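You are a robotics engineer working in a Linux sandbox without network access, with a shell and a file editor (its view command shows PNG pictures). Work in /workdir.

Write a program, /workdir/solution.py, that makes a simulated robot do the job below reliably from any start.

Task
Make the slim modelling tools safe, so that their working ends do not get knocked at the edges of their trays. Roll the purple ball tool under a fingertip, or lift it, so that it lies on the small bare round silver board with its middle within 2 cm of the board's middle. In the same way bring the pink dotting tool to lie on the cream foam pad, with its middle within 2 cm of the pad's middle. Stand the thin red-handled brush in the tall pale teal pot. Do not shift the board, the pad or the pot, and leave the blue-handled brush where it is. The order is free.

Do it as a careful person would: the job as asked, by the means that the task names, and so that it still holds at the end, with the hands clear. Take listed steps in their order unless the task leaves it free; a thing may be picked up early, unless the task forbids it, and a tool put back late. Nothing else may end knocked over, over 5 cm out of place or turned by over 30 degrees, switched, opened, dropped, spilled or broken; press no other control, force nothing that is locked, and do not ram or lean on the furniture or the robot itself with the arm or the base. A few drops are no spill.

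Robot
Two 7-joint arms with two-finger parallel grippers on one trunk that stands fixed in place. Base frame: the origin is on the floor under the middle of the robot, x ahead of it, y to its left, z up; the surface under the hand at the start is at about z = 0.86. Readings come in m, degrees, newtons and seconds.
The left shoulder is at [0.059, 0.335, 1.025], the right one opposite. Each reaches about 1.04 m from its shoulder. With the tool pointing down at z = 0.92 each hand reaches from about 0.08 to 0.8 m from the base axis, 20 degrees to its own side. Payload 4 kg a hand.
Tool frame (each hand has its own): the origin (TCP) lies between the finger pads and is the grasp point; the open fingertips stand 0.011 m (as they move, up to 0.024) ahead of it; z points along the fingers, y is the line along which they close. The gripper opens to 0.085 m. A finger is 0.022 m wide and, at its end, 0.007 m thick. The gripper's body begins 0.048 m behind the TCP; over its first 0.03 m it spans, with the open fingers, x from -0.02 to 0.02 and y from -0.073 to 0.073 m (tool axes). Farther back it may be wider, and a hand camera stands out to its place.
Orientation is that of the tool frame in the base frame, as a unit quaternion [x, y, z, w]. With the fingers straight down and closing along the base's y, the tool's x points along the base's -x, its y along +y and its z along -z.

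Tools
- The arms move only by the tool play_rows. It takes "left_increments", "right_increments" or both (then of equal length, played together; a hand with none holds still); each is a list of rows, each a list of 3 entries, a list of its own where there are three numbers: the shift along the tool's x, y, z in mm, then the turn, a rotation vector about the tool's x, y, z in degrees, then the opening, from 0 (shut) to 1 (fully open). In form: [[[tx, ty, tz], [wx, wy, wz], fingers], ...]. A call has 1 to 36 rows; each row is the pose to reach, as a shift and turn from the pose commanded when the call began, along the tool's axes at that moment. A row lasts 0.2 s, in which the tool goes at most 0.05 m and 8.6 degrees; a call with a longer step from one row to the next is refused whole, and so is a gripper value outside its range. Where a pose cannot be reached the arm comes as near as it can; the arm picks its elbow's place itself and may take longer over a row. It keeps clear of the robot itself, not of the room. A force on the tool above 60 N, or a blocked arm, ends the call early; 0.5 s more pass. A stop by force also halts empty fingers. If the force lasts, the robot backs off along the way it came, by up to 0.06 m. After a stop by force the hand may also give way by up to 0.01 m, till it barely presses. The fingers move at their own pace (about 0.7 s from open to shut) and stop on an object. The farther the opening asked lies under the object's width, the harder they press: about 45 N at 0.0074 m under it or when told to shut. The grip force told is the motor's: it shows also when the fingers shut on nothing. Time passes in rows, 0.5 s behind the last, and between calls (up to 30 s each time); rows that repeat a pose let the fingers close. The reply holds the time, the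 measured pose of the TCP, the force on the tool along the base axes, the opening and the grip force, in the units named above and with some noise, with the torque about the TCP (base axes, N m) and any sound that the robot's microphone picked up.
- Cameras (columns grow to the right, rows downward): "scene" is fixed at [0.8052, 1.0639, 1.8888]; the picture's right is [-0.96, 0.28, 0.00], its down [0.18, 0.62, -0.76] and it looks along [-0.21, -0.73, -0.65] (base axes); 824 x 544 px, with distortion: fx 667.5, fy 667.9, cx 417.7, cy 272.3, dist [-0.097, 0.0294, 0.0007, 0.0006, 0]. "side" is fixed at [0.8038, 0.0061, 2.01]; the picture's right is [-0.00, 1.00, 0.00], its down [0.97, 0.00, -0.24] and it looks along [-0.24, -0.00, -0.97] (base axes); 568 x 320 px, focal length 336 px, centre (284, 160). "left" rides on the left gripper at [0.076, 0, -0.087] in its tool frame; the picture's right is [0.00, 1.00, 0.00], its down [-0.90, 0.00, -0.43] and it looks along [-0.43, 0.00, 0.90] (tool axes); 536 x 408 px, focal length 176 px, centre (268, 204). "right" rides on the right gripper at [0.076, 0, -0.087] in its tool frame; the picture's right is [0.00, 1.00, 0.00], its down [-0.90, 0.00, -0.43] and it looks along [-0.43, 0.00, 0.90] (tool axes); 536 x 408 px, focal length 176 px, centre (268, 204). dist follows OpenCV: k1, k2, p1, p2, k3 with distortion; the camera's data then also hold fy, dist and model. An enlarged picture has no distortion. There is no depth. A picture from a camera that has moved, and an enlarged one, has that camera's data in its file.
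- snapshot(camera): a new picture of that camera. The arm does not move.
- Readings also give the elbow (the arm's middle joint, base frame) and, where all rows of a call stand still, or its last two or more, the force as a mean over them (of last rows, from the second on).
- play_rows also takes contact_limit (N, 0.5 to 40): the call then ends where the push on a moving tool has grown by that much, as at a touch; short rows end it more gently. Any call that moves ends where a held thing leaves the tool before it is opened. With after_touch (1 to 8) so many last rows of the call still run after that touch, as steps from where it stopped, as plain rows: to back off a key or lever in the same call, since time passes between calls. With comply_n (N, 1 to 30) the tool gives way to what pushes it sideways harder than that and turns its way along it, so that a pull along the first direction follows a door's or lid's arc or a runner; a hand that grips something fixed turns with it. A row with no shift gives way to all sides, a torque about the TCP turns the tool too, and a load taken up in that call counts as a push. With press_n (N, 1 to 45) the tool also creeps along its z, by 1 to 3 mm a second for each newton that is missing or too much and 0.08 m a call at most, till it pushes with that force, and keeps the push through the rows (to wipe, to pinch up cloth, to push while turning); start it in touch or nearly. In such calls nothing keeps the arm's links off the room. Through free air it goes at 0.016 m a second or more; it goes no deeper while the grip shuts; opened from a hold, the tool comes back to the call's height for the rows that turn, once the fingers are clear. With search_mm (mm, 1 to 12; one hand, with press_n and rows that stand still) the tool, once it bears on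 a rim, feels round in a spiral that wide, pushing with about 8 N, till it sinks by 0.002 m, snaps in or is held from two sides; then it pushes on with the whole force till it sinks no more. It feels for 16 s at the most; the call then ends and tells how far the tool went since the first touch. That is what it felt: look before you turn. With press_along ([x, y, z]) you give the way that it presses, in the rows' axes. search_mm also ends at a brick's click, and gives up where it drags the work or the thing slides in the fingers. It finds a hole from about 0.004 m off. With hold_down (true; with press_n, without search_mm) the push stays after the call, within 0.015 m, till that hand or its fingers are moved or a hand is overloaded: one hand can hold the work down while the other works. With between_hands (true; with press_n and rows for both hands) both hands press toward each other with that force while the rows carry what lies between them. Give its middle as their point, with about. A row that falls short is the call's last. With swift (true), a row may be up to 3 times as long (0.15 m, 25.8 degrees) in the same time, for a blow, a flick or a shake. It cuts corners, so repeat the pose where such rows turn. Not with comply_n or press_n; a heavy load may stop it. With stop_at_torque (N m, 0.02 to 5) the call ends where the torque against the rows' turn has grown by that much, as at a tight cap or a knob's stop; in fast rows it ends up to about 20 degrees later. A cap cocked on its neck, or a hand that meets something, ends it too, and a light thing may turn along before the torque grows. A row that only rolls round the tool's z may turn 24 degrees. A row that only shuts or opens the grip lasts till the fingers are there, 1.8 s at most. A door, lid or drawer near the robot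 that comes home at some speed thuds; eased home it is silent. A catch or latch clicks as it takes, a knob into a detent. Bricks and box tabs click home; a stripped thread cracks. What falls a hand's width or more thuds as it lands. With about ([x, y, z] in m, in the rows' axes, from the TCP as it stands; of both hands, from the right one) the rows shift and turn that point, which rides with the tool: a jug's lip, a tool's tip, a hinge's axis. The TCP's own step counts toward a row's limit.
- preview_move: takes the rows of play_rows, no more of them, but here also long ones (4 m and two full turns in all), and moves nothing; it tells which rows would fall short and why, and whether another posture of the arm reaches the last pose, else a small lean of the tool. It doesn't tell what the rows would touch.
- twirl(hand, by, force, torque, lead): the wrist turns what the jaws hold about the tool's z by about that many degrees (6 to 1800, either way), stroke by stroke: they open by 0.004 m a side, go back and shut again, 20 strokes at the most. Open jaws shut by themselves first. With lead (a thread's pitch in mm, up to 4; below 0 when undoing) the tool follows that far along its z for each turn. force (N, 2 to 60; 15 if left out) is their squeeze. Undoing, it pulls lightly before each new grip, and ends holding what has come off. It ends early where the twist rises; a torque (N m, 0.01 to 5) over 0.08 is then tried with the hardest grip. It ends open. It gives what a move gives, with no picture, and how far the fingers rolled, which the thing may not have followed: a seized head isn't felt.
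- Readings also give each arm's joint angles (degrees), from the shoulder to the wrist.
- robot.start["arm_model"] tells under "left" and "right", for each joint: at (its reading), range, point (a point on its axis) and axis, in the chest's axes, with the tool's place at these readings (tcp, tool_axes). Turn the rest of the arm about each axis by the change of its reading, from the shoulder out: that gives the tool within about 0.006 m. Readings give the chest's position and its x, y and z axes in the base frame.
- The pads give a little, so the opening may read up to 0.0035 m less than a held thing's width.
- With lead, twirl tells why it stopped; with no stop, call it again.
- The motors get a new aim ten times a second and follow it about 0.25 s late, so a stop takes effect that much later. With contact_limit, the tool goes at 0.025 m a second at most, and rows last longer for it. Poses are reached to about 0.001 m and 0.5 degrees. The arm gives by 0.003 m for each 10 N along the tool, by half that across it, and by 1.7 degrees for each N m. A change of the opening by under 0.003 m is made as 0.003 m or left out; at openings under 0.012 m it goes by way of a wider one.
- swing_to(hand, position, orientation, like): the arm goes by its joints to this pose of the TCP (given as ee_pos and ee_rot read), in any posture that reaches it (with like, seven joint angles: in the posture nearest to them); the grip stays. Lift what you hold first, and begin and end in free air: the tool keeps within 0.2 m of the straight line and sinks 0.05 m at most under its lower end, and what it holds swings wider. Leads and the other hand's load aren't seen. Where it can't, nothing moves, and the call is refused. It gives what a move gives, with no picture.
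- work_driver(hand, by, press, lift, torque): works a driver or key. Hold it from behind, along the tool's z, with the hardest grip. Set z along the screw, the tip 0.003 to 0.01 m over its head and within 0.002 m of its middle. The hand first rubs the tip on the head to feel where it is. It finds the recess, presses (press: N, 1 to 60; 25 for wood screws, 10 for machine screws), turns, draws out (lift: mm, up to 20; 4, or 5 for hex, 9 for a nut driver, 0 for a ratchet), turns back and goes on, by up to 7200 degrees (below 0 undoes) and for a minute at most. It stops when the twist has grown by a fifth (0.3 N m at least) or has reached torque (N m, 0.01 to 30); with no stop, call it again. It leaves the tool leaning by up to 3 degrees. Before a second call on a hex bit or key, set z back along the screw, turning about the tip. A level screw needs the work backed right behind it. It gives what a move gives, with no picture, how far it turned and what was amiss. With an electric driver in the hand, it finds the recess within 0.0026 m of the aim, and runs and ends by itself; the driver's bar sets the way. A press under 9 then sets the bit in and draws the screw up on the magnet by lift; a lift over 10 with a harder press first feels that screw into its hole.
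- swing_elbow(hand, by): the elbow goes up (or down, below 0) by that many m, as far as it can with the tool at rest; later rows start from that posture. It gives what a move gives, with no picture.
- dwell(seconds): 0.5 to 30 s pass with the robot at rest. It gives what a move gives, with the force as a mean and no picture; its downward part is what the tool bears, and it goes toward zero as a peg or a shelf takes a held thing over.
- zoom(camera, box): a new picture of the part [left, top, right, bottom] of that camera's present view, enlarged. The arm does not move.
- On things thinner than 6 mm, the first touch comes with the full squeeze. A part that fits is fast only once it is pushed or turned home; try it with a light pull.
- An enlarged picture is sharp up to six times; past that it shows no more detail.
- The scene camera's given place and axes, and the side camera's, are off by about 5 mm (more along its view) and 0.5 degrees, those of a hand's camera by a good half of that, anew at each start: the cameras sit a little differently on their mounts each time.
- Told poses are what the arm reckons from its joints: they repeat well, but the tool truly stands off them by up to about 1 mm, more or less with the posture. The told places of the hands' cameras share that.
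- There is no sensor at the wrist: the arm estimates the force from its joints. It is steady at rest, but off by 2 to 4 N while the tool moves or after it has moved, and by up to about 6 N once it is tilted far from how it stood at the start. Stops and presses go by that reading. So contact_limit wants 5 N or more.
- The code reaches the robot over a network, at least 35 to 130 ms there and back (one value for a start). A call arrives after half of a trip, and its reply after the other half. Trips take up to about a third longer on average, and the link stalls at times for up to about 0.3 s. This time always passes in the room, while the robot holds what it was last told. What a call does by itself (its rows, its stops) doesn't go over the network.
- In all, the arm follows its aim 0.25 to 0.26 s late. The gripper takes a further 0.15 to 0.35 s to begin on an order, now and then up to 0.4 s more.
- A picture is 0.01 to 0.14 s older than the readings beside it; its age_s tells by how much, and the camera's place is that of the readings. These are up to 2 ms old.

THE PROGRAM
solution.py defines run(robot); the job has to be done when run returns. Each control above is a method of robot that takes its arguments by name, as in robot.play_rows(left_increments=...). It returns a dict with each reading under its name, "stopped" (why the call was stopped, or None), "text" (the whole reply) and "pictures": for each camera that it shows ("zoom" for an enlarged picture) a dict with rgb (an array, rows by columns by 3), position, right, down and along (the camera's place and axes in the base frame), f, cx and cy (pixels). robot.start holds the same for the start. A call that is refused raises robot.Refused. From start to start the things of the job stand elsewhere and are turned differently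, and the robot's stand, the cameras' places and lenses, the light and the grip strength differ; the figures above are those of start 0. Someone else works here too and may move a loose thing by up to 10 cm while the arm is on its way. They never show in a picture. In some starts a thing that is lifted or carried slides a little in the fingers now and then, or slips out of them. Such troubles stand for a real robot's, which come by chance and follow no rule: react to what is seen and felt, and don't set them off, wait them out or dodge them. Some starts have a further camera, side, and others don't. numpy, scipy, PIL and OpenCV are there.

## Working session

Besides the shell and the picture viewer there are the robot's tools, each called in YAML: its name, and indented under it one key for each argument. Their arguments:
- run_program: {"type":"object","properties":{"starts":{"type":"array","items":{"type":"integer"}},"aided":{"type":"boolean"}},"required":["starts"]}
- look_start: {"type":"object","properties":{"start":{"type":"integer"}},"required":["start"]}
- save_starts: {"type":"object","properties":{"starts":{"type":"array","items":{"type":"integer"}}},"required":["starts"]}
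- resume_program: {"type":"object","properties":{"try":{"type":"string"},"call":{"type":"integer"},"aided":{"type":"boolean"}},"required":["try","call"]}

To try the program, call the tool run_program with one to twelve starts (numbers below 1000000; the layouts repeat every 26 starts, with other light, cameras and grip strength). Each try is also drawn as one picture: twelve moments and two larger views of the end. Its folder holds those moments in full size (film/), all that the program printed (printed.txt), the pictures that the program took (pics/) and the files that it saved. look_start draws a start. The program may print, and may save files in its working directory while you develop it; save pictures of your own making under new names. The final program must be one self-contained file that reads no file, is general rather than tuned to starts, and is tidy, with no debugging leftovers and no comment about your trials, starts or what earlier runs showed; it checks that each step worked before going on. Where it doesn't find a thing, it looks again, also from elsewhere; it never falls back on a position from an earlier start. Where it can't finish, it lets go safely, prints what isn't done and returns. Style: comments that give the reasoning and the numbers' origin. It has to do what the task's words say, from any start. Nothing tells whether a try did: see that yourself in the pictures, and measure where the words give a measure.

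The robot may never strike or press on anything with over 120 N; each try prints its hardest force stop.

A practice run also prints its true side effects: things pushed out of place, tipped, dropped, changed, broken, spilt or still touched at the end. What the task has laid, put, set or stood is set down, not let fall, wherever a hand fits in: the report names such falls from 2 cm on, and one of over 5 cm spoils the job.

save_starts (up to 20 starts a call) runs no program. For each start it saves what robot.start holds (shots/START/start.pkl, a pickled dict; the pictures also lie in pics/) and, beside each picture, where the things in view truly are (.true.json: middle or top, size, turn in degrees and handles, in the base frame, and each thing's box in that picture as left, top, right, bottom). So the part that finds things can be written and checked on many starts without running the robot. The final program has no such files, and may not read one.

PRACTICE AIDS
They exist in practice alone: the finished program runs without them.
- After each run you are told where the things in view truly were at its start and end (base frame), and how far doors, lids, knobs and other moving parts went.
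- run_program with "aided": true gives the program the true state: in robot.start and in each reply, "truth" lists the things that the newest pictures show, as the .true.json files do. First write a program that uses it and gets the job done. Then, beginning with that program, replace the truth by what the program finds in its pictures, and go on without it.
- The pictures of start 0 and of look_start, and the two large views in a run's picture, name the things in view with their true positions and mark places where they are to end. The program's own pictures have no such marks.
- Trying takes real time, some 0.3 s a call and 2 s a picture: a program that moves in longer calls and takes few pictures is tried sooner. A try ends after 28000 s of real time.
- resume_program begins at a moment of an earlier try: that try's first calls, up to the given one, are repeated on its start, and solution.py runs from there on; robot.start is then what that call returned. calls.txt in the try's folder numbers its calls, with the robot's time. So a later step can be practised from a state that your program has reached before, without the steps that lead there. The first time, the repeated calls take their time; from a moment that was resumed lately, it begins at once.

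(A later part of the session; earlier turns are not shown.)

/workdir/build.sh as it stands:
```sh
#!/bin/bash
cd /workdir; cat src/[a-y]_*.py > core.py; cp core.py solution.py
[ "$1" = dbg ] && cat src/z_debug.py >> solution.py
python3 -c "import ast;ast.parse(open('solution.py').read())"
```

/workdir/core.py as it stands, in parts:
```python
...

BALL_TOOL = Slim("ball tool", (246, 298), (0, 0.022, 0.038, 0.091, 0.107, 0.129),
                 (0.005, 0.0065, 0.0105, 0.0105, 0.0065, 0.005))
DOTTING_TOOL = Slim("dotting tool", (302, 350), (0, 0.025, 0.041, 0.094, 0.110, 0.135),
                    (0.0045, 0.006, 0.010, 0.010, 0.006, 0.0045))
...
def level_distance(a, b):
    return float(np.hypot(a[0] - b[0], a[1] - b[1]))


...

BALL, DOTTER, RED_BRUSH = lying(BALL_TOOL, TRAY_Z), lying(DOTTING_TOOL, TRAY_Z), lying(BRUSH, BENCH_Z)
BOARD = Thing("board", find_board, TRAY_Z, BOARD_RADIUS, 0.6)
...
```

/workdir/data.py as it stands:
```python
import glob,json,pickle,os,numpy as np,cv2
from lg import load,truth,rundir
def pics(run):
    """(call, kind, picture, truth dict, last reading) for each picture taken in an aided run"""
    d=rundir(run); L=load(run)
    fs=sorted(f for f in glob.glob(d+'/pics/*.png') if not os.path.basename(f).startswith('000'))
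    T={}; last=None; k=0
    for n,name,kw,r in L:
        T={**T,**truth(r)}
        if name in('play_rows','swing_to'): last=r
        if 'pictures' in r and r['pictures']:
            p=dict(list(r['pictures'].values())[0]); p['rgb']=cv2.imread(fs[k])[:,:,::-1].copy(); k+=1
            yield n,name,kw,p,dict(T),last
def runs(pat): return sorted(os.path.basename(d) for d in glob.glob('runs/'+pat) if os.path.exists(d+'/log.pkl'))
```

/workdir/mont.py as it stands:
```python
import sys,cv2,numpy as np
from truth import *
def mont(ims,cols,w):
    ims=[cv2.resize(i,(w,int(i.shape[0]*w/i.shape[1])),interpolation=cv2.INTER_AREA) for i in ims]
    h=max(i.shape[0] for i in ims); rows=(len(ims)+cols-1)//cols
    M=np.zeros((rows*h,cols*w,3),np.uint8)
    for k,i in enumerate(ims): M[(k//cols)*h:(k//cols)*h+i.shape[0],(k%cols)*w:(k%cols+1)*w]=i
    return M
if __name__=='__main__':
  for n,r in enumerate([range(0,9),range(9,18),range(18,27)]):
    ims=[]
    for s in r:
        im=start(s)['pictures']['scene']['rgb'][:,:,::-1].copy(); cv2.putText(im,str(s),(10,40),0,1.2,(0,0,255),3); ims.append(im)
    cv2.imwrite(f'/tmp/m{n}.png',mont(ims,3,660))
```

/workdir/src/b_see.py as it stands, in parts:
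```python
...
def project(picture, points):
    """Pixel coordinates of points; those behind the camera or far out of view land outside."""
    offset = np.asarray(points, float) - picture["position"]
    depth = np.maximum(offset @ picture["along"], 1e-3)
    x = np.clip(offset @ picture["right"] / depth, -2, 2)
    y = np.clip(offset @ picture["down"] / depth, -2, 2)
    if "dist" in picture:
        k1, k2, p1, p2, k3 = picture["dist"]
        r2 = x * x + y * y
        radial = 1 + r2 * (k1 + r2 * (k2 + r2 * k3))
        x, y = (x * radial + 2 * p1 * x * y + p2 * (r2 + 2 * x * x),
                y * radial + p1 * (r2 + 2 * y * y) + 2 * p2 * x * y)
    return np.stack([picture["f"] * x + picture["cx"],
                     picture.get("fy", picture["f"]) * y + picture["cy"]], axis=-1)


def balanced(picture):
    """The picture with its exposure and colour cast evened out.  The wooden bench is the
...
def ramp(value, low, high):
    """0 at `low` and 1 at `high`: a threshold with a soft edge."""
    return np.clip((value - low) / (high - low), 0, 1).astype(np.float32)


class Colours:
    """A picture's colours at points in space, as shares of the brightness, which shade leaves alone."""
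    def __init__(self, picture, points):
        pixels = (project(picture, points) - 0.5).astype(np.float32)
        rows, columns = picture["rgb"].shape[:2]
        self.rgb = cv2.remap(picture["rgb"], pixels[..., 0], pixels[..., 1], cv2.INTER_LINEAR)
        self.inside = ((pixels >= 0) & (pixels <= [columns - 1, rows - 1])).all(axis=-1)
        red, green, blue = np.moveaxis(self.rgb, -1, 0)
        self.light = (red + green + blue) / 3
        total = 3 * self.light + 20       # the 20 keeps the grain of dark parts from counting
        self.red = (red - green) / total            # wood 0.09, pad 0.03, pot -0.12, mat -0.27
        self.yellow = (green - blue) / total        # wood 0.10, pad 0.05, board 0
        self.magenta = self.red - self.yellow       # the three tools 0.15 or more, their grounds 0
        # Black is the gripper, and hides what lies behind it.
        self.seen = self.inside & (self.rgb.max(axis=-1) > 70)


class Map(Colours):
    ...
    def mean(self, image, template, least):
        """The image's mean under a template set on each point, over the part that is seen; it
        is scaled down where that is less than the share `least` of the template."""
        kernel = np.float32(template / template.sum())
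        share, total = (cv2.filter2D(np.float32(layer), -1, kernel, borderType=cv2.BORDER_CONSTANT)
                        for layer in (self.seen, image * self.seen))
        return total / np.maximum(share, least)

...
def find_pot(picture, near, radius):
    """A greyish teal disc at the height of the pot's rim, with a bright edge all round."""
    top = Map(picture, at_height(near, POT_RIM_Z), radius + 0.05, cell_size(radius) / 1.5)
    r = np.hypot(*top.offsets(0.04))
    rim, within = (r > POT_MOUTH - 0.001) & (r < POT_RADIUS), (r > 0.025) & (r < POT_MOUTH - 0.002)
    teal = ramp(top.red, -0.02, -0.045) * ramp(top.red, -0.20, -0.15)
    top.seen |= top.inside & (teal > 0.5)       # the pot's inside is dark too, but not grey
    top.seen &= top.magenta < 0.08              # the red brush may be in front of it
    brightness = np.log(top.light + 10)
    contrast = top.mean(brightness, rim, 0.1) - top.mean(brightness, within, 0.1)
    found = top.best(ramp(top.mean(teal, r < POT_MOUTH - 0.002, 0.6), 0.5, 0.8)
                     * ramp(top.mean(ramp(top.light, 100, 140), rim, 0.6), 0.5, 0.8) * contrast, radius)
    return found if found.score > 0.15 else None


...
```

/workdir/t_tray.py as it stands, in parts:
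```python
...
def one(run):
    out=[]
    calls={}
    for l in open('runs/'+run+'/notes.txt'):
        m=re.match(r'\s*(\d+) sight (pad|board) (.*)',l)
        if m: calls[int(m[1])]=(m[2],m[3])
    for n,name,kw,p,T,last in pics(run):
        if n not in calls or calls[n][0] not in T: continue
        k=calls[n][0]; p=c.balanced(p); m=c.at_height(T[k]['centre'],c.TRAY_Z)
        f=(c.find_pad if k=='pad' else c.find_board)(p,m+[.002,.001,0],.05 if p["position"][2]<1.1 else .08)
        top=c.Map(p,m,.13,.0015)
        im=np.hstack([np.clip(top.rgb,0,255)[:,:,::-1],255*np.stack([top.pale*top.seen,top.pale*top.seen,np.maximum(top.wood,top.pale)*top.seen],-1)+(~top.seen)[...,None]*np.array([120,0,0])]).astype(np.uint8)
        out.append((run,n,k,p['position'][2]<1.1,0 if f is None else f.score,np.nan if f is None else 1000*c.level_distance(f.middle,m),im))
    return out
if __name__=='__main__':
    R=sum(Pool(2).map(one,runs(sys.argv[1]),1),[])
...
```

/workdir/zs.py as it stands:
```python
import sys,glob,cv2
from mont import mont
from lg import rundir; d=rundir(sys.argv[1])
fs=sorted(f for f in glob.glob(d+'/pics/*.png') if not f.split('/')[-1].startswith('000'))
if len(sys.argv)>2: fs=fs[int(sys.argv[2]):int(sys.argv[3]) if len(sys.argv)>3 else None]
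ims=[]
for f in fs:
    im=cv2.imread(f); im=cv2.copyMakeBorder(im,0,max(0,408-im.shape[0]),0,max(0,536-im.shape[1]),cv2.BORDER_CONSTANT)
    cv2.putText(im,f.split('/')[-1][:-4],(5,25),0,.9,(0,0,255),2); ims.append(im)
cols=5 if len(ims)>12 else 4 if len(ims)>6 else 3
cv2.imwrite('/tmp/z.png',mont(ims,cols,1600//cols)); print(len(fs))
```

```bash
cd /workdir && cp core.py core_old.py && python3 - <<'E'
def rep(p, a, b):
    s=open(p).read(); assert s.count(a)==1,(p,a,s.count(a)); open(p,'w').write(s.replace(a,b))
p='src/b_see.py'
rep(p,'''        # Black is the gripper, and hides what lies behind it.
        self.seen = self.inside & (self.rgb.max(axis=-1) > 70)''','''        # Dark grey (up to 80, channels within 15) is the gripper, and hides what lies behind it.
        self.seen = self.inside & ((self.rgb.max(axis=-1) > 90) | (np.ptp(self.rgb, axis=-1) > 30))''')
E
./build.sh dbg; cat > t_sight.py <<'E'
import sys,core as c,core_old as o,numpy as np,cv2,pickle,re
from data import *
from multiprocessing import Pool
cv2.setNumThreads(1)
TH={'ball tool':'BALL','dotting tool':'DOTTER','red brush':'RED_BRUSH','board':'BOARD','pad':'PAD','pot':'POT'}
def one(run):
    out=[]; calls={}
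    for l in open('runs/'+run+'/notes.txt'):
        m=re.match(r'\s*(\d+) sight (.*) \((.*) az',l)
        if m: calls.setdefault(int(m[1]),[]).append((m[2],np.array(eval(m[3]))))
    for n,name,kw,p,T,last in pics(run):
        for k,m in calls.get(n,[]):
            low=p['position'][2]<1.1
            if k=='pad' and not low and n%3: continue
            q=c.balanced(p); r=[getattr(M,TH[k]).find(q,m,.04) for M in(o,c)]
            out.append((run,n,k,low,*[0 if f is None else f.score for f in r],1000*c.level_distance(r[0].middle,r[1].middle) if all(r) else np.nan))
    return out
if __name__=='__main__':
    R=sum(Pool(2).map(one,runs(sys.argv[1]),1),[])
    for k in TH:
        for low in(False,True):
            X=np.array([r[4:] for r in R if r[2]==k and r[3]==low])
            if len(X): print(k,low,len(X),np.percentile(X[:,0],[0,5,50]).round(2),np.percentile(X[:,1],[0,5,50]).round(2),np.nanpercentile(X[:,2],[50,95,100]).round(1))
E
time OMP_NUM_THREADS=1 timeout 570 python3 t_sight.py '01[0235]*'
```

```text
ball tool False 121 [0.94 0.96 0.98] [0.94 0.96 0.98] [0.  0.  0.1]
ball tool True 40 [0.95 0.95 0.97] [0.95 0.95 0.97] [0.  0.1 0.3]
dotting tool False 117 [0.94 0.96 0.98] [0.94 0.96 0.98] [0.  0.  0.4]
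dotting tool True 40 [0.94 0.95 0.98] [0.88 0.95 0.98] [0.  0.1 0.3]
red brush False 82 [0.95 0.97 0.98] [0.95 0.97 0.98] [0. 0. 0.]
red brush True 73 [0.92 0.94 0.97] [0.92 0.94 0.97] [0. 0. 0.]
board False 109 [0.83 0.91 0.96] [0.83 0.91 0.96] [0. 0. 0.]
board True 34 [0.8 0.8 0.9] [0.8  0.82 0.92] [0.  0.5 1.5]
pad False 38 [0.89 0.9  0.96] [0.89 0.9  0.96] [0. 0. 0.]
pad True 34 [0.74 0.78 0.86] [0.8  0.82 0.89] [0.  2.2 2.2]
pot False 188 [0.34 0.53 0.68] [0.42 0.55 0.68] [0. 0. 1.]
pot True 12 [0.34 0.4  0.51] [0.36 0.41 0.51] [0.  0.4 1. ]
real	2m40.220s
user	5m6.559s
sys	0m1.125s
```

```bash
cd /workdir && ./build.sh dbg && python3 -c "import solution"
```

```text
(no output)
```

run_program:
  starts: [42,43,47,49,53,56,59,63,67,74]
  aided: true

```text
start 42: the program ran to its end; ended at 218 s after 123 calls; force stops 0; side effects: none; picture: runs/016_start42/film.png
truly, at the start (base frame, m): ball tool middle [0.466, 0.287, 0.877], turned 168.0 degrees; small cake board middle [0.473, 0.326, 0.866], turned 168.0 degrees; dotting tool middle [0.449, -0.077, 0.877], turned -90.0 degrees; cream drying pad top [0.5, -0.07, 0.872], turned -90.0 degrees; dusting brush middle [0.74, -0.295, 0.865], turned 1.0 degrees; brush pot top [0.371, -0.265, 0.868], turned -2.0 degrees; brush pot middle [0.371, -0.265, 0.908], turned -2.0 degrees; drying pad middle [0.5, -0.07, 0.866], turned -90.0 degrees; sugar blossom middle [0.695, 0.185, 0.877], turned -90.0 degrees; sugar blossom middle [0.698, 0.218, 0.877], turned -67.0 degrees; sugar blossom middle [0.696, 0.251, 0.877], turned -44.0 degrees; drying pad middle [0.735, 0.245, 0.869], turned -94.0 degrees; sugar bird middle [0.757, 0.193, 0.877], turned -82.0 degrees; sugar roof panel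 middle [0.76, -0.16, 0.865], turned -90.0 degrees; sugar disc middle [0.76, 0.247, 0.876], turned -90.0 degrees; glue brush middle [0.735, -0.335, 0.865], turned -2.0 degrees
truly, at the end (base frame, m): ball tool middle [0.476, 0.326, 0.877], turned 168.0 degrees; small cake board middle [0.473, 0.326, 0.866], turned 168.0 degrees; dotting tool middle [0.499, -0.07, 0.877], turned -87.0 degrees; cream drying pad top [0.5, -0.07, 0.872], turned -90.0 degrees; dusting brush middle [0.39, -0.291, 0.962], turned -54.0 degrees; brush pot top [0.371, -0.265, 0.868], turned -2.0 degrees; brush pot middle [0.371, -0.265, 0.908], turned -2.0 degrees; display cake middle [0.755, -0.535, 0.992], turned -90.0 degrees; gum paste sheet middle [0.69, 0.46, 0.872]; display board middle [0.755, -0.535, 0.937], turned -90.0 degrees; rolling board middle [0.695, 0.515, 0.865], turned -88.0 degrees; turntable plate middle [0.755, -0.535, 0.925], turned to -0.0 degrees (shut 0.0, open 360.0); gum paste ball middle [0.7, 0.58, 0.884]; dried paste offcut middle [0.641, 0.674, 0.862], turned -55.0 degrees; sugar blossom middle [0.696, 0.251, 0.877], turned -44.0 degrees; cake turntable middle [0.755, -0.535, 0.888], turned -90.0 degrees
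truly, parts that move: kitchen scale tare button slides from 0 (shut) to 2 (open) mm: -0 at the start, -0 to -0 on the way, -0 at the end; turntable plate turns from 0 (shut) to 360 (open) degrees: -0 at the start, -0 to -0 on the way, -0 at the end

start 43: the program ran to its end; ended at 214 s after 119 calls; force stops 0; side effects: none; picture: runs/016_start43/film.png
truly, at the start (base frame, m): ball tool middle [0.559, 0.119, 0.877], turned -97.0 degrees; small cake board middle [0.519, 0.123, 0.866], turned -97.0 degrees; dotting tool middle [0.478, -0.07, 0.877], turned -90.0 degrees; cream drying pad top [0.5, -0.07, 0.872], turned -90.0 degrees; dusting brush middle [0.74, -0.295, 0.865], turned 1.0 degrees; brush pot top [0.416, -0.446, 0.868], turned 42.0 degrees; brush pot middle [0.416, -0.446, 0.908], turned 42.0 degrees; drying pad middle [0.5, -0.07, 0.866], turned -90.0 degrees; sugar blossom middle [0.695, 0.185, 0.877], turned -90.0 degrees; sugar blossom middle [0.698, 0.218, 0.877], turned -67.0 degrees
truly, at the end (base frame, m): ball tool middle [0.522, 0.124, 0.877], turned -97.0 degrees; small cake board middle [0.519, 0.123, 0.866], turned -97.0 degrees; dotting tool middle [0.498, -0.07, 0.877], turned -90.0 degrees; cream drying pad top [0.5, -0.07, 0.872], turned -90.0 degrees; dusting brush middle [0.434, -0.42, 0.963], turned 54.0 degrees; brush pot top [0.416, -0.446, 0.868], turned 43.0 degrees; brush pot middle [0.416, -0.446, 0.908], turned 43.0 degrees; display cake middle [0.755, -0.535, 0.992], turned -90.0 degrees; gum paste sheet middle [0.69, 0.46, 0.872]; display board middle [0.755, -0.535, 0.937], turned -90.0 degrees; rolling board middle [0.695, 0.515, 0.865], turned -88.0 degrees; gum paste ball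 middle [0.7, 0.58, 0.884]; turntable plate middle [0.755, -0.535, 0.925], turned to -0.0 degrees (shut 0.0, open 360.0); dried paste offcut middle [0.641, 0.674, 0.862], turned -55.0 degrees; sugar blossom middle [0.696, 0.251, 0.877], turned -44.0 degrees; cake turntable middle [0.755, -0.535, 0.888], turned -90.0 degrees
truly, parts that move: kitchen scale tare button slides from 0 (shut) to 2 (open) mm: -0 at the start, -0 to -0 on the way, -0 at the end; turntable plate turns from 0 (shut) to 360 (open) degrees: -0 at the start, -0 to -0 on the way, -0 at the end
  [95] STOP stopped in row 27 (right hand): the force on the tool changed by as much as was asked; the

start 47: the program ran to its end; ended at 210 s after 121 calls; force stops 0; side effects: none; picture: runs/016_start47/film.png
truly, at the start (base frame, m): ball tool middle [0.515, 0.203, 0.877], turned -54.0 degrees; small cake board middle [0.483, 0.179, 0.866], turned -54.0 degrees; dotting tool middle [0.493, -0.148, 0.877], turned -90.0 degrees; cream drying pad top [0.5, -0.12, 0.872], turned -90.0 degrees; dusting brush middle [0.74, -0.345, 0.865], turned 1.0 degrees; brush pot top [0.544, -0.341, 0.868], turned -125.0 degrees; brush pot middle [0.544, -0.341, 0.908], turned -125.0 degrees; sugar blossom middle [0.695, 0.135, 0.877], turned -90.0 degrees; sugar blossom middle [0.698, 0.168, 0.877], turned -67.0 degrees; sugar blossom middle [0.696, 0.201, 0.877], turned -44.0 degrees; drying pad middle [0.5, -0.12, 0.866], turned -90.0 degrees; sugar perch middle [0.702, 0.245, 0.88], turned -90.0 degrees; drying pad middle [0.735, 0.195, 0.869], turned -94.0 degrees; sugar bird middle [0.757, 0.143, 0.877], turned -82.0 degrees; sugar disc middle [0.76, 0.197, 0.876], turned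 -90.0 degrees; sugar heart middle [0.762, 0.25, 0.876], turned -102.0 degrees
truly, at the end (base frame, m): ball tool middle [0.483, 0.178, 0.877], turned -54.0 degrees; small cake board middle [0.483, 0.179, 0.866], turned -54.0 degrees; dotting tool middle [0.501, -0.117, 0.877], turned -90.0 degrees; cream drying pad top [0.5, -0.12, 0.872], turned -90.0 degrees; dusting brush middle [0.555, -0.311, 0.963], turned 69.0 degrees; brush pot top [0.544, -0.341, 0.868], turned -125.0 degrees; brush pot middle [0.544, -0.341, 0.908], turned -125.0 degrees; display cake middle [0.755, -0.585, 0.992], turned -90.0 degrees; gum paste sheet middle [0.69, 0.41, 0.872]; gum paste ball middle [0.7, 0.53, 0.884]; rolling board middle [0.695, 0.465, 0.865], turned -88.0 degrees; dried paste offcut middle [0.641, 0.624, 0.862], turned -55.0 degrees; kitchen scale tare button middle [0.624, 0.68, 0.879], slid to -0.0 (shut 0.0, open 0.002); display board middle [0.755, -0.585, 0.937], turned -90.0 degrees; turntable plate middle [0.755, -0.585, 0.925], turned to -0.0 degrees (shut 0.0, open 360.0); glue brush middle [0.735, -0.385, 0.865], turned -2.0 degrees
truly, parts that move: kitchen scale tare button slides from 0 (shut) to 2 (open) mm: -0 at the start, -0 to -0 on the way, -0 at the end; turntable plate turns from 0 (shut) to 360 (open) degrees: -0 at the start, -0 to -0 on the way, -0 at the end

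start 49: the program ran to its end; ended at 246 s after 138 calls; force stops 0; side effects: none; picture: runs/016_start49/film.png
truly, at the start (base frame, m): ball tool middle [0.58, 0.166, 0.877], turned -88.0 degrees; small cake board middle [0.54, 0.164, 0.866], turned -88.0 degrees; dotting tool middle [0.562, -0.143, 0.877], turned -90.0 degrees; cream drying pad top [0.55, -0.12, 0.872], turned -90.0 degrees; dusting brush middle [0.79, -0.345, 0.865], turned 1.0 degrees; brush pot top [0.608, -0.467, 0.868], turned -36.0 degrees; drying pad middle [0.55, -0.12, 0.866], turned -90.0 degrees; brush pot middle [0.608, -0.467, 0.908], turned -36.0 degrees; sugar blossom middle [0.745, 0.135, 0.877], turned -90.0 degrees; sugar blossom middle [0.748, 0.168, 0.877], turned -67.0 degrees; sugar blossom middle [0.746, 0.201, 0.877], turned -44.0 degrees
truly, at the end (base frame, m): ball tool middle [0.542, 0.169, 0.877], turned -89.0 degrees; small cake board middle [0.54, 0.164, 0.866], turned -88.0 degrees; dotting tool middle [0.547, -0.122, 0.877], turned -90.0 degrees; cream drying pad top [0.55, -0.12, 0.872], turned -90.0 degrees; dusting brush middle [0.626, -0.441, 0.963], turned 54.0 degrees; brush pot top [0.608, -0.467, 0.868], turned -36.0 degrees; brush pot middle [0.608, -0.467, 0.908], turned -36.0 degrees; gum paste sheet middle [0.74, 0.41, 0.872]; gum paste ball middle [0.75, 0.53, 0.884]; display cake middle [0.805, -0.585, 0.992], turned -90.0 degrees; rolling board middle [0.745, 0.465, 0.865], turned -89.0 degrees; dried paste offcut middle [0.691, 0.624, 0.862], turned -55.0 degrees; kitchen scale tare button middle [0.674, 0.68, 0.879], slid to -0.0 (shut 0.0, open 0.002); display board middle [0.805, -0.585, 0.937], turned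 -90.0 degrees
truly, parts that move: kitchen scale tare button slides from 0 (shut) to 2 (open) mm: -0 at the start, -0 to -0 on the way, -0 at the end; turntable plate turns from 0 (shut) to 360 (open) degrees: -0 at the start, -0 to -0 on the way, -0 at the end
trying again, as it slipped out of the fingers

start 53: the program ran to its end; ended at 225 s after 121 calls; force stops 0; side effects: none; picture: runs/016_start53/film.png
truly, at the start (base frame, m): ball tool middle [0.476, 0.209, 0.877], turned -64.0 degrees; small cake board middle [0.44, 0.191, 0.866], turned -64.0 degrees; dotting tool middle [0.403, -0.045, 0.877], turned -90.0 degrees; cream drying pad top [0.45, -0.07, 0.872], turned -90.0 degrees; dusting brush middle [0.696, -0.365, 0.865], turned -180.0 degrees; brush pot top [0.489, -0.441, 0.868], turned -39.0 degrees; brush pot middle [0.489, -0.441, 0.908], turned -39.0 degrees; drying pad middle [0.45, -0.07, 0.866], turned -90.0 degrees; glue brush middle [0.685, -0.335, 0.865], turned -2.0 degrees; display cake middle [0.705, -0.535, 0.992], turned -90.0 degrees; display board middle [0.705, -0.535, 0.937], turned -90.0 degrees; sugar roof panel middle [0.71, -0.16, 0.865], turned -90.0 degrees; turntable plate middle [0.705, -0.535, 0.925], turned to -0.0 degrees (shut 0.0, open 360.0); cake turntable middle [0.705, -0.535, 0.888], turned -90.0 degrees; sugar blossom middle [0.645, 0.185, 0.877], turned -90.0 degrees; sugar blossom middle [0.648, 0.218, 0.877], turned -67.0 degrees
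truly, at the end (base frame, m): ball tool middle [0.438, 0.194, 0.877], turned -64.0 degrees; small cake board middle [0.44, 0.191, 0.866], turned -64.0 degrees; dotting tool middle [0.449, -0.072, 0.877], turned -90.0 degrees; cream drying pad top [0.45, -0.07, 0.872], turned -90.0 degrees; dusting brush middle [0.497, -0.41, 0.963], turned 76.0 degrees; brush pot top [0.489, -0.441, 0.868], turned -39.0 degrees; brush pot middle [0.489, -0.441, 0.908], turned -39.0 degrees; display cake middle [0.705, -0.535, 0.992], turned -90.0 degrees; gum paste sheet middle [0.64, 0.46, 0.872]; display board middle [0.705, -0.535, 0.937], turned -90.0 degrees; turntable plate middle [0.705, -0.535, 0.925], turned to -0.0 degrees (shut 0.0, open 360.0); rolling board middle [0.645, 0.515, 0.865], turned -89.0 degrees; gum paste ball middle [0.65, 0.58, 0.884]; cake turntable middle [0.705, -0.535, 0.888], turned -90.0 degrees; dried paste offcut middle [0.591, 0.674, 0.862], turned -55.0 degrees; sugar blossom middle [0.646, 0.251, 0.877], turned -44.0 degrees
truly, parts that move: turntable plate turns from 0 (shut) to 360 (open) degrees: -0 at the start, -0 to -0 on the way, -0 at the end; kitchen scale tare button slides from 0 (shut) to 2 (open) mm: -0 at the start, -0 to -0 on the way, -0 at the end
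  [97] STOP stopped in row 24 (right hand): the force on the tool changed by as much as was asked; the

start 56: the program ran to its end; ended at 228 s after 126 calls; force stops 0; side effects: none; picture: runs/016_start56/film.png
truly, at the start (base frame, m): ball tool middle [0.512, 0.347, 0.877], turned -103.0 degrees; small cake board middle [0.473, 0.355, 0.866], turned -103.0 degrees; dotting tool middle [0.454, 0.053, 0.877], turned -90.0 degrees; cream drying pad top [0.45, 0.08, 0.872], turned -90.0 degrees; dusting brush middle [0.631, -0.245, 0.865], turned -1.0 degrees; brush pot top [0.316, -0.135, 0.868], turned 63.0 degrees; brush pot middle [0.316, -0.135, 0.908], turned 63.0 degrees; drying pad middle [0.45, 0.08, 0.866], turned -90.0 degrees; glue brush middle [0.685, -0.185, 0.865], turned -2.0 degrees; sugar roof panel middle [0.71, -0.01, 0.865], turned -90.0 degrees; display cake middle [0.705, -0.385, 0.992], turned -90.0 degrees; sugar blossom middle [0.645, 0.335, 0.877], turned -90.0 degrees; display board middle [0.705, -0.385, 0.937], turned -90.0 degrees; sugar blossom middle [0.648, 0.368, 0.877], turned -67.0 degrees; turntable plate middle [0.705, -0.385, 0.925], turned to -0.0 degrees (shut 0.0, open 360.0); sugar roof panel middle [0.72, 0.08, 0.865], turned -90.0 degrees
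truly, at the end (base frame, m): ball tool middle [0.475, 0.358, 0.877], turned -103.0 degrees; small cake board middle [0.473, 0.355, 0.866], turned -103.0 degrees; dotting tool middle [0.451, 0.077, 0.877], turned -90.0 degrees; cream drying pad top [0.45, 0.08, 0.872], turned -90.0 degrees; dusting brush middle [0.303, -0.106, 0.962], turned 112.0 degrees; brush pot top [0.316, -0.135, 0.868], turned 63.0 degrees; display cake middle [0.705, -0.385, 0.992], turned -90.0 degrees; display board middle [0.705, -0.385, 0.937], turned -90.0 degrees; sugar blossom middle [0.646, 0.401, 0.877], turned -44.0 degrees; turntable plate middle [0.705, -0.385, 0.925], turned to -0.0 degrees (shut 0.0, open 360.0); sponge middle [0.61, -0.59, 0.876]; sugar blossom middle [0.648, 0.368, 0.877], turned -67.0 degrees; sugar blossom middle [0.645, 0.335, 0.877], turned -90.0 degrees; drying pad middle [0.685, 0.395, 0.869], turned -94.0 degrees; gum paste sheet middle [0.64, 0.61, 0.872]; cake turntable middle [0.705, -0.385, 0.888], turned -90.0 degrees
truly, parts that move: turntable plate turns from 0 (shut) to 360 (open) degrees: -0 at the start, -0 to -0 on the way, -0 at the end

start 59: the program ran to its end; ended at 216 s after 120 calls; force stops 0; side effects: none; picture: runs/016_start59/film.png
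truly, at the start (base frame, m): ball tool middle [0.448, 0.2, 0.877], turned 39.0 degrees; small cake board middle [0.474, 0.17, 0.866], turned 39.0 degrees; dotting tool middle [0.425, -0.035, 0.877], turned -90.0 degrees; cream drying pad top [0.45, -0.07, 0.872], turned -90.0 degrees; dusting brush middle [0.552, -0.469, 0.865], turned -84.0 degrees; brush pot top [0.408, -0.299, 0.868], turned -20.0 degrees; brush pot middle [0.408, -0.299, 0.908], turned -20.0 degrees; drying pad middle [0.45, -0.07, 0.866], turned -90.0 degrees; sugar blossom middle [0.645, 0.185, 0.877], turned -90.0 degrees; sugar blossom middle [0.648, 0.218, 0.877], turned -67.0 degrees; sugar blossom middle [0.646, 0.251, 0.877], turned -44.0 degrees; sugar bird middle [0.707, 0.193, 0.877], turned -82.0 degrees; drying pad middle [0.685, 0.245, 0.869], turned -94.0 degrees
truly, at the end (base frame, m): ball tool middle [0.472, 0.169, 0.877], turned 39.0 degrees; small cake board middle [0.474, 0.17, 0.866], turned 39.0 degrees; dotting tool middle [0.448, -0.069, 0.877], turned -89.0 degrees; cream drying pad top [0.45, -0.07, 0.872], turned -90.0 degrees; dusting brush middle [0.418, -0.33, 0.962], turned -67.0 degrees; brush pot top [0.408, -0.299, 0.868], turned -20.0 degrees; brush pot middle [0.408, -0.299, 0.908], turned -20.0 degrees; display cake middle [0.705, -0.535, 0.992], turned -90.0 degrees; gum paste sheet middle [0.64, 0.46, 0.872]; display board middle [0.705, -0.535, 0.937], turned -90.0 degrees; turntable plate middle [0.705, -0.535, 0.925], turned to -0.0 degrees (shut 0.0, open 360.0); rolling board middle [0.645, 0.515, 0.865], turned -89.0 degrees; gum paste ball middle [0.65, 0.58, 0.884]; cake turntable middle [0.705, -0.535, 0.888], turned -90.0 degrees; dried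 paste offcut middle [0.591, 0.674, 0.862], turned -55.0 degrees; sugar blossom middle [0.646, 0.251, 0.877], turned -44.0 degrees
truly, parts that move: turntable plate turns from 0 (shut) to 360 (open) degrees: -0 at the start, -0 to -0 on the way, -0 at the end
  [96] STOP stopped in row 28 (right hand): the force on the tool changed by as much as was asked; the

start 63: the program ran to its end; ended at 213 s after 123 calls; force stops 0; side effects: none; picture: runs/016_start63/film.png
truly, at the start (base frame, m): ball tool middle [0.506, 0.392, 0.877], turned -4.0 degrees; small cake board middle [0.504, 0.352, 0.866], turned -4.0 degrees; dotting tool middle [0.478, 0.013, 0.877], turned -90.0 degrees; cream drying pad top [0.5, -0.02, 0.872], turned -90.0 degrees; dusting brush middle [0.689, -0.34, 0.865], turned 2.0 degrees; brush pot top [0.559, -0.42, 0.868], turned -154.0 degrees; drying pad middle [0.5, -0.02, 0.866], turned -90.0 degrees; brush pot middle [0.559, -0.42, 0.908], turned -154.0 degrees; sugar blossom middle [0.695, 0.235, 0.877], turned -90.0 degrees; sugar blossom middle [0.698, 0.268, 0.877], turned -67.0 degrees; sugar blossom middle [0.696, 0.301, 0.877], turned -44.0 degrees; sugar bird middle [0.757, 0.243, 0.877], turned -82.0 degrees; drying pad middle [0.735, 0.295, 0.869], turned -94.0 degrees; sugar disc middle [0.76, 0.297, 0.876], turned -90.0 degrees; sugar heart middle [0.762, 0.35, 0.876], turned -102.0 degrees; glue brush middle [0.735, -0.285, 0.865], turned -2.0 degrees
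truly, at the end (base frame, m): ball tool middle [0.504, 0.354, 0.877], turned -4.0 degrees; small cake board middle [0.504, 0.352, 0.866], turned -4.0 degrees; dotting tool middle [0.501, -0.022, 0.877], turned -90.0 degrees; cream drying pad top [0.5, -0.02, 0.872], turned -90.0 degrees; dusting brush middle [0.579, -0.395, 0.962], turned 55.0 degrees; brush pot top [0.559, -0.42, 0.868], turned -154.0 degrees; brush pot middle [0.559, -0.42, 0.908], turned -154.0 degrees; display cake middle [0.755, -0.485, 0.992], turned -90.0 degrees; gum paste sheet middle [0.69, 0.51, 0.872]; display board middle [0.755, -0.485, 0.937], turned -90.0 degrees; turntable plate middle [0.755, -0.485, 0.925], turned to -0.0 degrees (shut 0.0, open 360.0); rolling board middle [0.695, 0.565, 0.865], turned -89.0 degrees; sugar blossom middle [0.696, 0.301, 0.877], turned -44.0 degrees; gum paste ball middle [0.7, 0.63, 0.884]; sugar blossom middle [0.698, 0.268, 0.877], turned -67.0 degrees; cake turntable middle [0.755, -0.485, 0.888], turned -90.0 degrees
truly, parts that move: turntable plate turns from 0 (shut) to 360 (open) degrees: -0 at the start, -0 to -0 on the way, -0 at the end

start 67: the program ran to its end; ended at 209 s after 119 calls; force stops 0; side effects: none; picture: runs/016_start67/film.png
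truly, at the start (base frame, m): ball tool middle [0.472, 0.332, 0.877], turned -145.0 degrees; small cake board middle [0.448, 0.364, 0.866], turned -145.0 degrees; dotting tool middle [0.455, 0.08, 0.877], turned -90.0 degrees; cream drying pad top [0.5, 0.08, 0.872], turned -90.0 degrees; dusting brush middle [0.673, -0.253, 0.865], turned 5.0 degrees; brush pot top [0.449, -0.34, 0.868], turned 169.0 degrees; drying pad middle [0.5, 0.08, 0.866], turned -90.0 degrees; sugar blossom middle [0.695, 0.335, 0.877], turned -90.0 degrees; sugar blossom middle [0.698, 0.368, 0.877], turned -67.0 degrees; sugar blossom middle [0.696, 0.401, 0.877], turned -44.0 degrees; brush pot middle [0.449, -0.34, 0.908], turned 169.0 degrees; drying pad middle [0.735, 0.395, 0.869], turned -94.0 degrees; sugar bird middle [0.757, 0.343, 0.877], turned -82.0 degrees; sugar disc middle [0.76, 0.397, 0.876], turned -90.0 degrees; sugar heart middle [0.762, 0.45, 0.876], turned -102.0 degrees; sugar roof panel middle [0.77, 0.08, 0.865], turned -90.0 degrees
truly, at the end (base frame, m): ball tool middle [0.451, 0.362, 0.877], turned -146.0 degrees; small cake board middle [0.448, 0.364, 0.866], turned -145.0 degrees; dotting tool middle [0.501, 0.078, 0.877], turned -90.0 degrees; cream drying pad top [0.5, 0.08, 0.872], turned -90.0 degrees; dusting brush middle [0.462, -0.311, 0.962], turned 67.0 degrees; brush pot top [0.449, -0.34, 0.868], turned 169.0 degrees; brush pot middle [0.449, -0.34, 0.908], turned 169.0 degrees; display cake middle [0.755, -0.385, 0.992], turned -90.0 degrees; sponge middle [0.66, -0.59, 0.876]; sugar blossom middle [0.696, 0.401, 0.877], turned -44.0 degrees; display board middle [0.755, -0.385, 0.937], turned -90.0 degrees; sugar blossom middle [0.698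, 0.368, 0.877], turned -67.0 degrees; turntable plate middle [0.755, -0.385, 0.925], turned to -0.0 degrees (shut 0.0, open 360.0); sugar blossom middle [0.695, 0.335, 0.877], turned -90.0 degrees; gum paste sheet middle [0.69, 0.61, 0.872]; drying pad middle [0.735, 0.395, 0.869], turned -94.0 degrees
truly, parts that move: turntable plate turns from 0 (shut) to 360 (open) degrees: -0 at the start, -0 to -0 on the way, -0 at the end

start 74: the program ran to its end; ended at 588 s after 437 calls; force stops 0; side effects: none; picture: runs/016_start74/film.png
truly, at the start (base frame, m): ball tool middle [0.415, 0.319, 0.877], turned 175.0 degrees; small cake board middle [0.417, 0.359, 0.866], turned 175.0 degrees; dotting tool middle [0.347, 0.052, 0.877], turned -90.0 degrees; cream drying pad top [0.4, 0.08, 0.872], turned -90.0 degrees; dusting brush middle [0.621, -0.243, 0.865], turned 176.0 degrees; brush pot top [0.368, -0.152, 0.868], turned -85.0 degrees; brush pot middle [0.368, -0.152, 0.908], turned -85.0 degrees; sugar bird middle [0.657, 0.343, 0.877], turned -82.0 degrees; drying pad middle [0.635, 0.395, 0.869], turned -94.0 degrees; sugar disc middle [0.66, 0.397, 0.876], turned -90.0 degrees; drying pad middle [0.4, 0.08, 0.866], turned -90.0 degrees; sugar heart middle [0.662, 0.45, 0.876], turned -102.0 degrees; gum paste sheet middle [0.59, 0.61, 0.872]; sugar roof panel middle [0.67, 0.08, 0.865], turned -90.0 degrees; glue brush middle [0.635, -0.185, 0.865], turned -2.0 degrees; sugar birdhouse middle [0.78, 0.2, 0.908], turned -88.0 degrees
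truly, at the end (base frame, m): ball tool middle [0.419, 0.358, 0.877], turned 175.0 degrees; small cake board middle [0.417, 0.359, 0.866], turned 175.0 degrees; dotting tool middle [0.399, 0.078, 0.877], turned -90.0 degrees; cream drying pad top [0.4, 0.08, 0.872], turned -90.0 degrees; dusting brush middle [0.525, -0.213, 0.867], turned -133.0 degrees; brush pot top [0.368, -0.152, 0.868], turned -85.0 degrees; display cake middle [0.655, -0.385, 0.992], turned -90.0 degrees; display board middle [0.655, -0.385, 0.937], turned -90.0 degrees; turntable plate middle [0.655, -0.385, 0.925], turned to -0.0 degrees (shut 0.0, open 360.0); sponge middle [0.56, -0.59, 0.876]; drying pad middle [0.635, 0.395, 0.869], turned -94.0 degrees; sugar heart middle [0.662, 0.45, 0.876], turned -102.0 degrees; gum paste sheet middle [0.59, 0.61, 0.872]; cake turntable middle [0.655, -0.385, 0.888], turned -90.0 degrees; sugar disc middle [0.66, 0.397, 0.876], turned -90.0 degrees; sugar bird middle [0.657, 0.343, 0.877], turned -82.0 degrees
truly, parts that move: turntable plate turns from 0 (shut) to 360 (open) degrees: -0 at the start, -0 to -0 on the way, -0 at the end
trying again, as the red brush is no longer where it was
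trying again, as the hand has no room to take the red brush
trying again, as the red brush is no longer where it was
trying again, as it slipped out of the fingers
trying again, as the red brush is no longer where it was
trying again, as the red brush is no longer where it was
trying again, as the red brush is no longer where it was
trying again, as the red brush is no longer where it was
trying again, as the red brush is no longer where it was
trying again, as the red brush is no longer where it was
trying again, as the red brush is no longer where it was
trying again, as the red brush is no longer where it was
trying again, as the red brush is no longer where it was
trying again, as the red brush is no longer where it was
trying again, as the red brush is no longer where it was
trying again, as the red brush is no longer where it was
trying again, as the red brush is no longer where it was
trying again, as the red brush is no longer where it was
trying again, as the red brush is no longer where it was
trying again, as the red brush is no longer where it was
trying again, as the red brush is no longer where it was
trying again, as the red brush is no longer where it was
trying again, as the red brush is no longer where it was
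trying again, as the red brush is no longer where it was
NOT DONE: standing the red brush in its pot
```

```bash
cd /workdir && sed -n '14,75p' runs/016_start74/notes.txt | cut -c1-230; python3 lg.py 016_start74 40 130 | cut -c1-250; python3 zs.py 016_start74 8 33
```

```text
 37 sight pad (0.3991,0.0786,0.872 az90 s0.91)
 44 sight dotting tool (0.3991,0.0758,0.877 az90 s0.99)
 44 sight pad (0.3991,0.0758,0.872 az90 s0.95)
 49 sight pot (0.3690,-0.1540,0.955 az0 s0.70)
 49 stands False
 53 sight red brush (0.6526,-0.2453,0.864 az176 s0.97)
 54 turntable (0.6563,-0.3826,0.923 az0 s0.72)
 56 take BrushGrasp(station=0.187, toward_handle=True, pitch=30) clear 13 route [0.55 -0.24 0.92 f-4] [0.57 -0.21 0.92 f-4] [0.57 -0.21 0.94 f-4] [0.43 -0.29 0.94 f75] [0.43 -0.29 0.92 f75]
 60 finger_offset -35.0
 60 sight red brush (0.6499,-0.2807,0.864 az176 s0.98)
 64 sight pot (0.3870,-0.1840,0.955 az0 s0.72)
 64 stands False
 68 sight red brush (0.6546,-0.2769,0.864 az179 s0.81)
 69 turntable (0.6563,-0.3826,0.923 az0 s0.72)
 74 sight pot (0.3840,-0.1860,0.955 az0 s0.60)
 74 stands False
 78 sight red brush (0.6546,-0.2769,0.864 az179 s0.80)
 79 turntable (0.6608,-0.4171,0.923 az0 s0.71)
 81 take BrushGrasp(station=0.187, toward_handle=True, pitch=30) clear 12 route [0.55 -0.27 0.92 f-1] [0.58 -0.25 0.92 f-1] [0.58 -0.25 0.94 f-1] [0.43 -0.35 0.94 f75] [0.43 -0.35 0.92 f75]
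 85 finger_offset 1.5
 85 sight red brush None
 89 sight pot (0.3690,-0.1520,0.955 az0 s0.57)
 89 stands False
 93 sight red brush None
 96 sight red brush (0.6525,-0.2438,0.864 az176 s0.97)
 97 turntable (0.6563,-0.3811,0.923 az0 s0.75)
 99 take BrushGrasp(station=0.187, toward_handle=True, pitch=30) clear 13 route [0.55 -0.24 0.92 f-4] [0.57 -0.21 0.92 f-4] [0.57 -0.21 0.94 f-4] [0.43 -0.29 0.94 f75] [0.43 -0.29 0.92 f75]
103 finger_offset 1.5
103 sight red brush (0.6521,-0.2444,0.864 az176 s0.98)
115 sight pot (0.3680,-0.1520,0.955 az0 s0.73)
115 stands False
119 sight red brush (0.5483,-0.1891,0.864 az227 s0.99)
122 sight red brush (0.5466,-0.1900,0.864 az227 s0.97)
123 turntable (0.6548,-0.3826,0.923 az0 s0.94)
125 take BrushGrasp(station=0.187, toward_handle=True, pitch=10) clear 20 route [0.48 -0.26 0.92 f47] [0.48 -0.26 0.94 f47] [0.43 -0.29 0.94 f75] [0.43 -0.29 0.92 f75]
129 finger_offset -35.0
129 sight red brush (0.5733,-0.2153,0.864 az227 s0.97)
133 sight pot (0.3870,-0.1840,0.955 az0 s0.71)
133 stands False
137 sight red brush (0.5550,-0.2253,0.864 az228 s0.97)
138 turntable (0.6623,-0.4186,0.923 az0 s0.91)
140 take BrushGrasp(station=0.187, toward_handle=True, pitch=20) clear 20 route [0.49 -0.30 0.92 f48] [0.49 -0.30 0.94 f48] [0.41 -0.33 0.94 f60] [0.41 -0.33 0.92 f60]
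144 finger_offset -35.0
144 sight red brush (0.5736,-0.2136,0.864 az228 s0.97)
148 sight pot (0.3850,-0.1850,0.955 az0 s0.61)
148 stands False
152 sight red brush (0.5550,-0.2255,0.864 az228 s0.97)
153 turntable (0.6623,-0.4186,0.923 az0 s0.91)
155 take BrushGrasp(station=0.187, toward_handle=True, pitch=20) clear 20 route [0.49 -0.30 0.92 f48] [0.49 -0.30 0.94 f48] [0.44 -0.36 0.94 f75] [0.44 -0.36 0.92 f75]
159 finger_offset -35.0
159 sight red brush (0.5738,-0.2138,0.864 az228 s0.98)
163 sight pot (0.3840,-0.1860,0.955 az0 s0.58)
163 stands False
169 sight red brush (0.5555,-0.2250,0.864 az227 s0.99)
170 turntable (0.6623,-0.4186,0.923 az0 s0.92)
172 take BrushGrasp(station=0.187, toward_handle=True, pitch=20) clear 20 route [0.49 -0.30 0.92 f47] [0.49 -0.30 0.94 f47] [0.44 -0.36 0.94 f75] [0.44 -0.36 0.92 f75]
176 finger_offset -35.0
176 sight red brush (0.5734,-0.2140,0.864 az228 s0.97)
180 sight pot (0.3840,-0.1860,0.955 az0 s0.60)
180 stands False
184 sight red brush (0.5555,-0.2252,0.864 az227 s0.99)
185 turntable (0.6623,-0.4186,0.923 az0 s0.91)
105 play_ r t167.2 p[ 0.5449 -0.2378  0.8866] w0.0167 F[-0.7, -1.6, 2.5] feel
107 play_ r t170.1 p[ 0.5448 -0.2376  0.9222] w0.0068 F[-0.2, -2.3, 0.7] | brush ((0.621, -0.243, 0.9), 176.0, 1)
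108 play_ r t171.7 p[ 0.5747 -0.2086  0.9213] w0.0068 F[0.1, -2.1, 1.8] | brush ((0.651, -0.214, 0.899), 176.0, 0)
109 play_ r t173.0 p[ 0.5733 -0.208   0.9447] w0.0068 F[-0.3, -1.1, 2.2] | brush ((0.649, -0.214, 0.922), 176.0, 0)
110 play_ r t176.0 p[ 0.4473 -0.2799  0.9441] w0.0 F[0.4, -1.2, 0.9] STOP stopped in row 12 (right hand): the held thing left the tool; the commanded pose is now the measured one | brush ((0.525, -0.213, 0.867), -133.0, 3)
25
```

View /tmp/z.png

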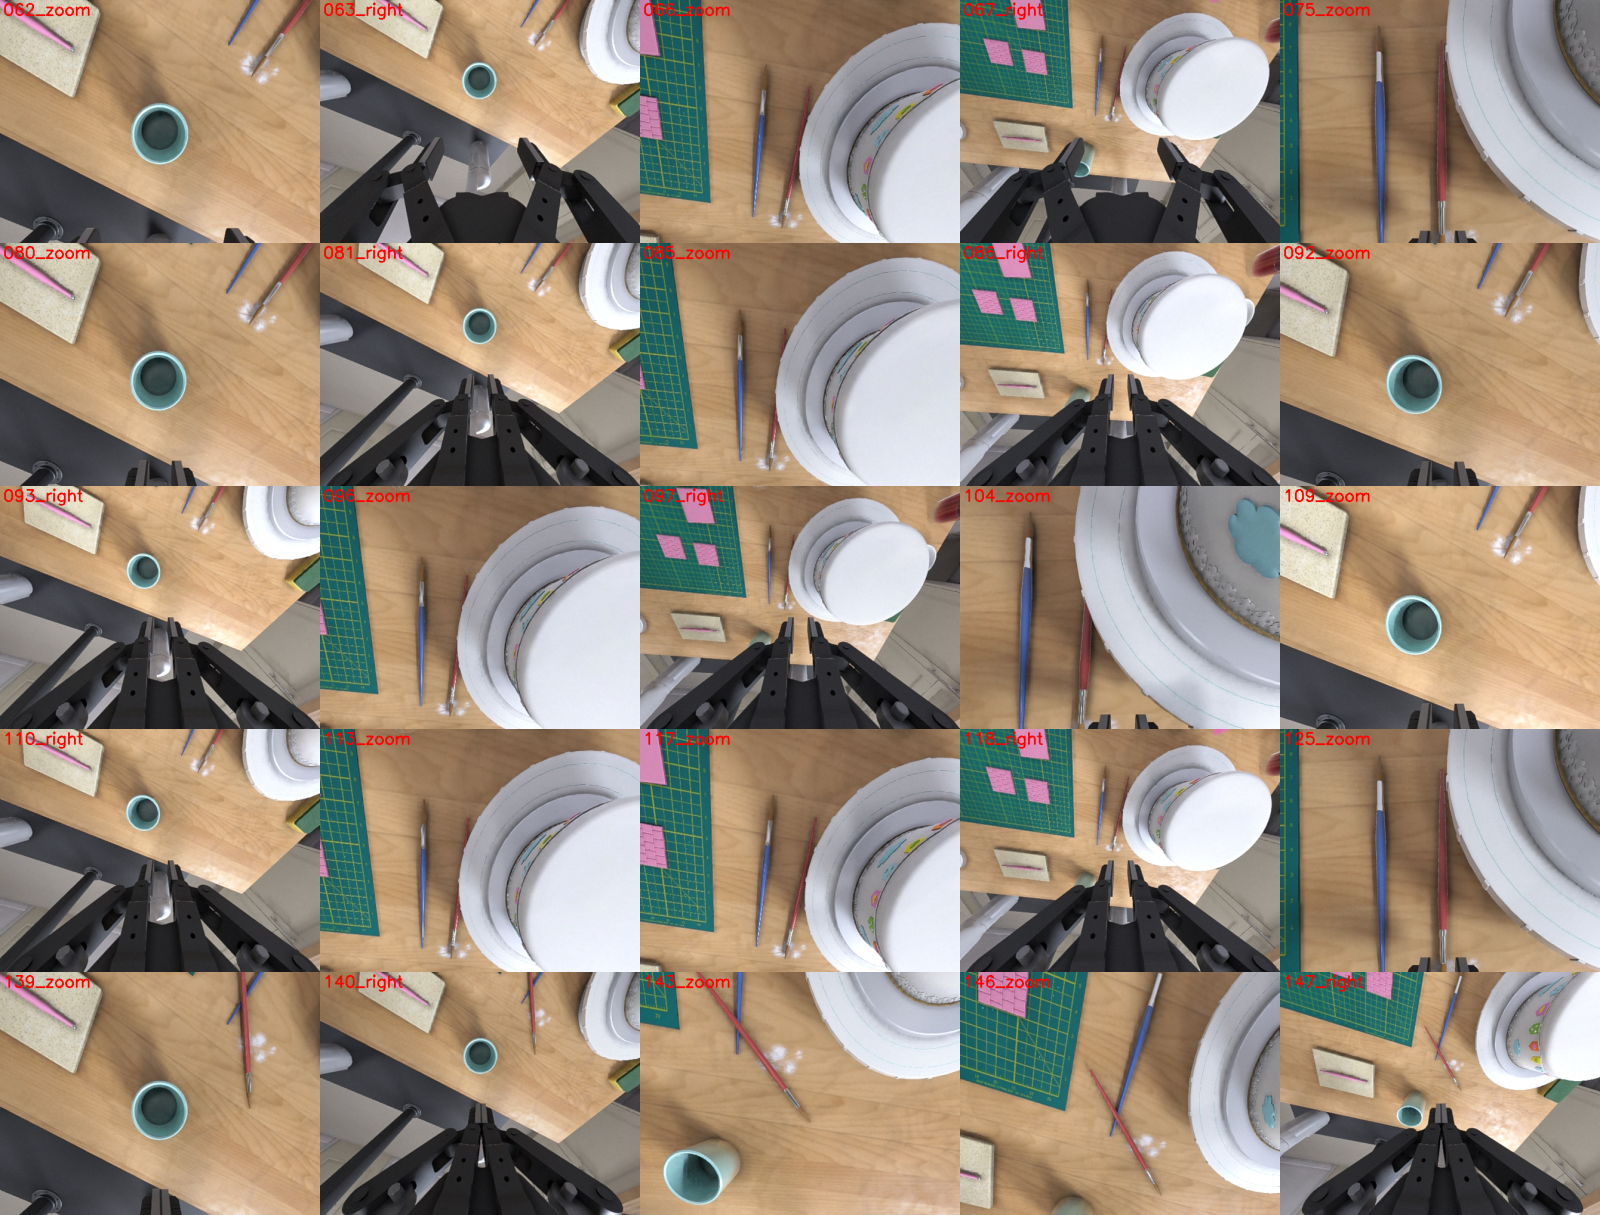

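```bash
cd /workdir && cat > t_fo.py <<'E'
import sys,core as c,numpy as np,cv2,re
from data import *
R=[]
for run in runs(sys.argv[1]):
    try: calls={int(m[1]):float(m[2]) for l in open('runs/'+run+'/notes.txt') if (m:=re.match(r'\s*(\d+) finger_offset (.*)',l))}
    except FileNotFoundError: continue
    for n,name,kw,p,T,last in pics(run):
        if n not in calls: continue
        s=kw['camera']; pos=np.array(last[s+'_ee_pos']); rot=c.Rotation.from_quat(last[s+'_ee_rot']); opening=last[s+'_width']
        y, z = np.meshgrid(np.arange(-0.07, 0.0701, 0.0002), np.arange(-0.015, 0.025, 0.001))
        local = np.stack([np.zeros_like(y), y, z], axis=-1)
        strip = c.Colours(c.balanced(p), pos + local @ rot.as_matrix().T)
        edges = np.gradient(c.ramp(strip.rgb.max(axis=-1), 40, 110), axis=1)
        edges *= abs(abs(y) - opening / 2) < 0.02
        mirror = -sum(np.convolve(row, row, "same") for row in edges)
        mirror[abs(y[0]) > 0.018] = 0
        R.append((run,n,s,calls[n],mirror.max(),strip.inside[:,300:400].mean()))
A=np.array([r[3:] for r in R]); ok=A[:,2]>.99
print(len(R),ok.sum(),'peak',np.percentile(A[ok,1],[0,1,5,50,100]).round(1),'offset',np.percentile(A[ok,0],[0,1,5,50,95,99,100]))
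print([(r[0],r[1],r[3],round(float(r[4]),1),round(float(r[5]),2)) for r in R if r[5]<=.99 and r[3]>-30])
import collections; D=collections.defaultdict(list)
for r in R:
    if r[5]>.99: D[r[0],r[2]].append(r[3])
print('spread',np.percentile([np.ptp(v) for v in D.values() if len(v)>1],[50,90,100]))
E
python3 t_fo.py '01*'
```

```text
282 243 peak [14.  17.5 23.1 38.4 65.7] offset [-4.4   -4.    -3.09  -0.3    3.57   4.774  5.7  ]
[('010_start1', 53, -1.2, 5.1, 0.1), ('010_start11', 54, -0.4, 40.9, 0.9), ('010_start14', 53, -2.8, 32.2, 0.72), ('010_start15', 54, 1.7, 32.1, 0.7), ('010_start22', 58, -0.5, 9.0, 0.1), ('010_start22', 77, -0.5, 10.6, 0.1), ('010_start4', 54, -0.9, 24.9, 0.68), ('012_start27', 58, -4.7, 1.6, 0.05), ('012_start30', 60, 1.8, 27.8, 0.7), ('012_start37', 59, -0.5, 29.8, 0.93), ('015_start55', 50, 0.1, 22.0, 0.5), ('015_start64', 48, -0.9, 41.6, 0.75), ('016_start53', 59, 3.5, 3.8, 0.07), ('016_start56', 66, 0.8, 39.7, 0.72), ('016_start63', 60, 3.1, 48.2, 0.93), ('016_start67', 59, -2.2, 29.4, 0.7), ('016_start74', 85, 1.5, 1.6, 0.03), ('016_start74', 103, 1.5, 3.0, 0.05)]
spread [0.5  1.02 1.7 ]
```

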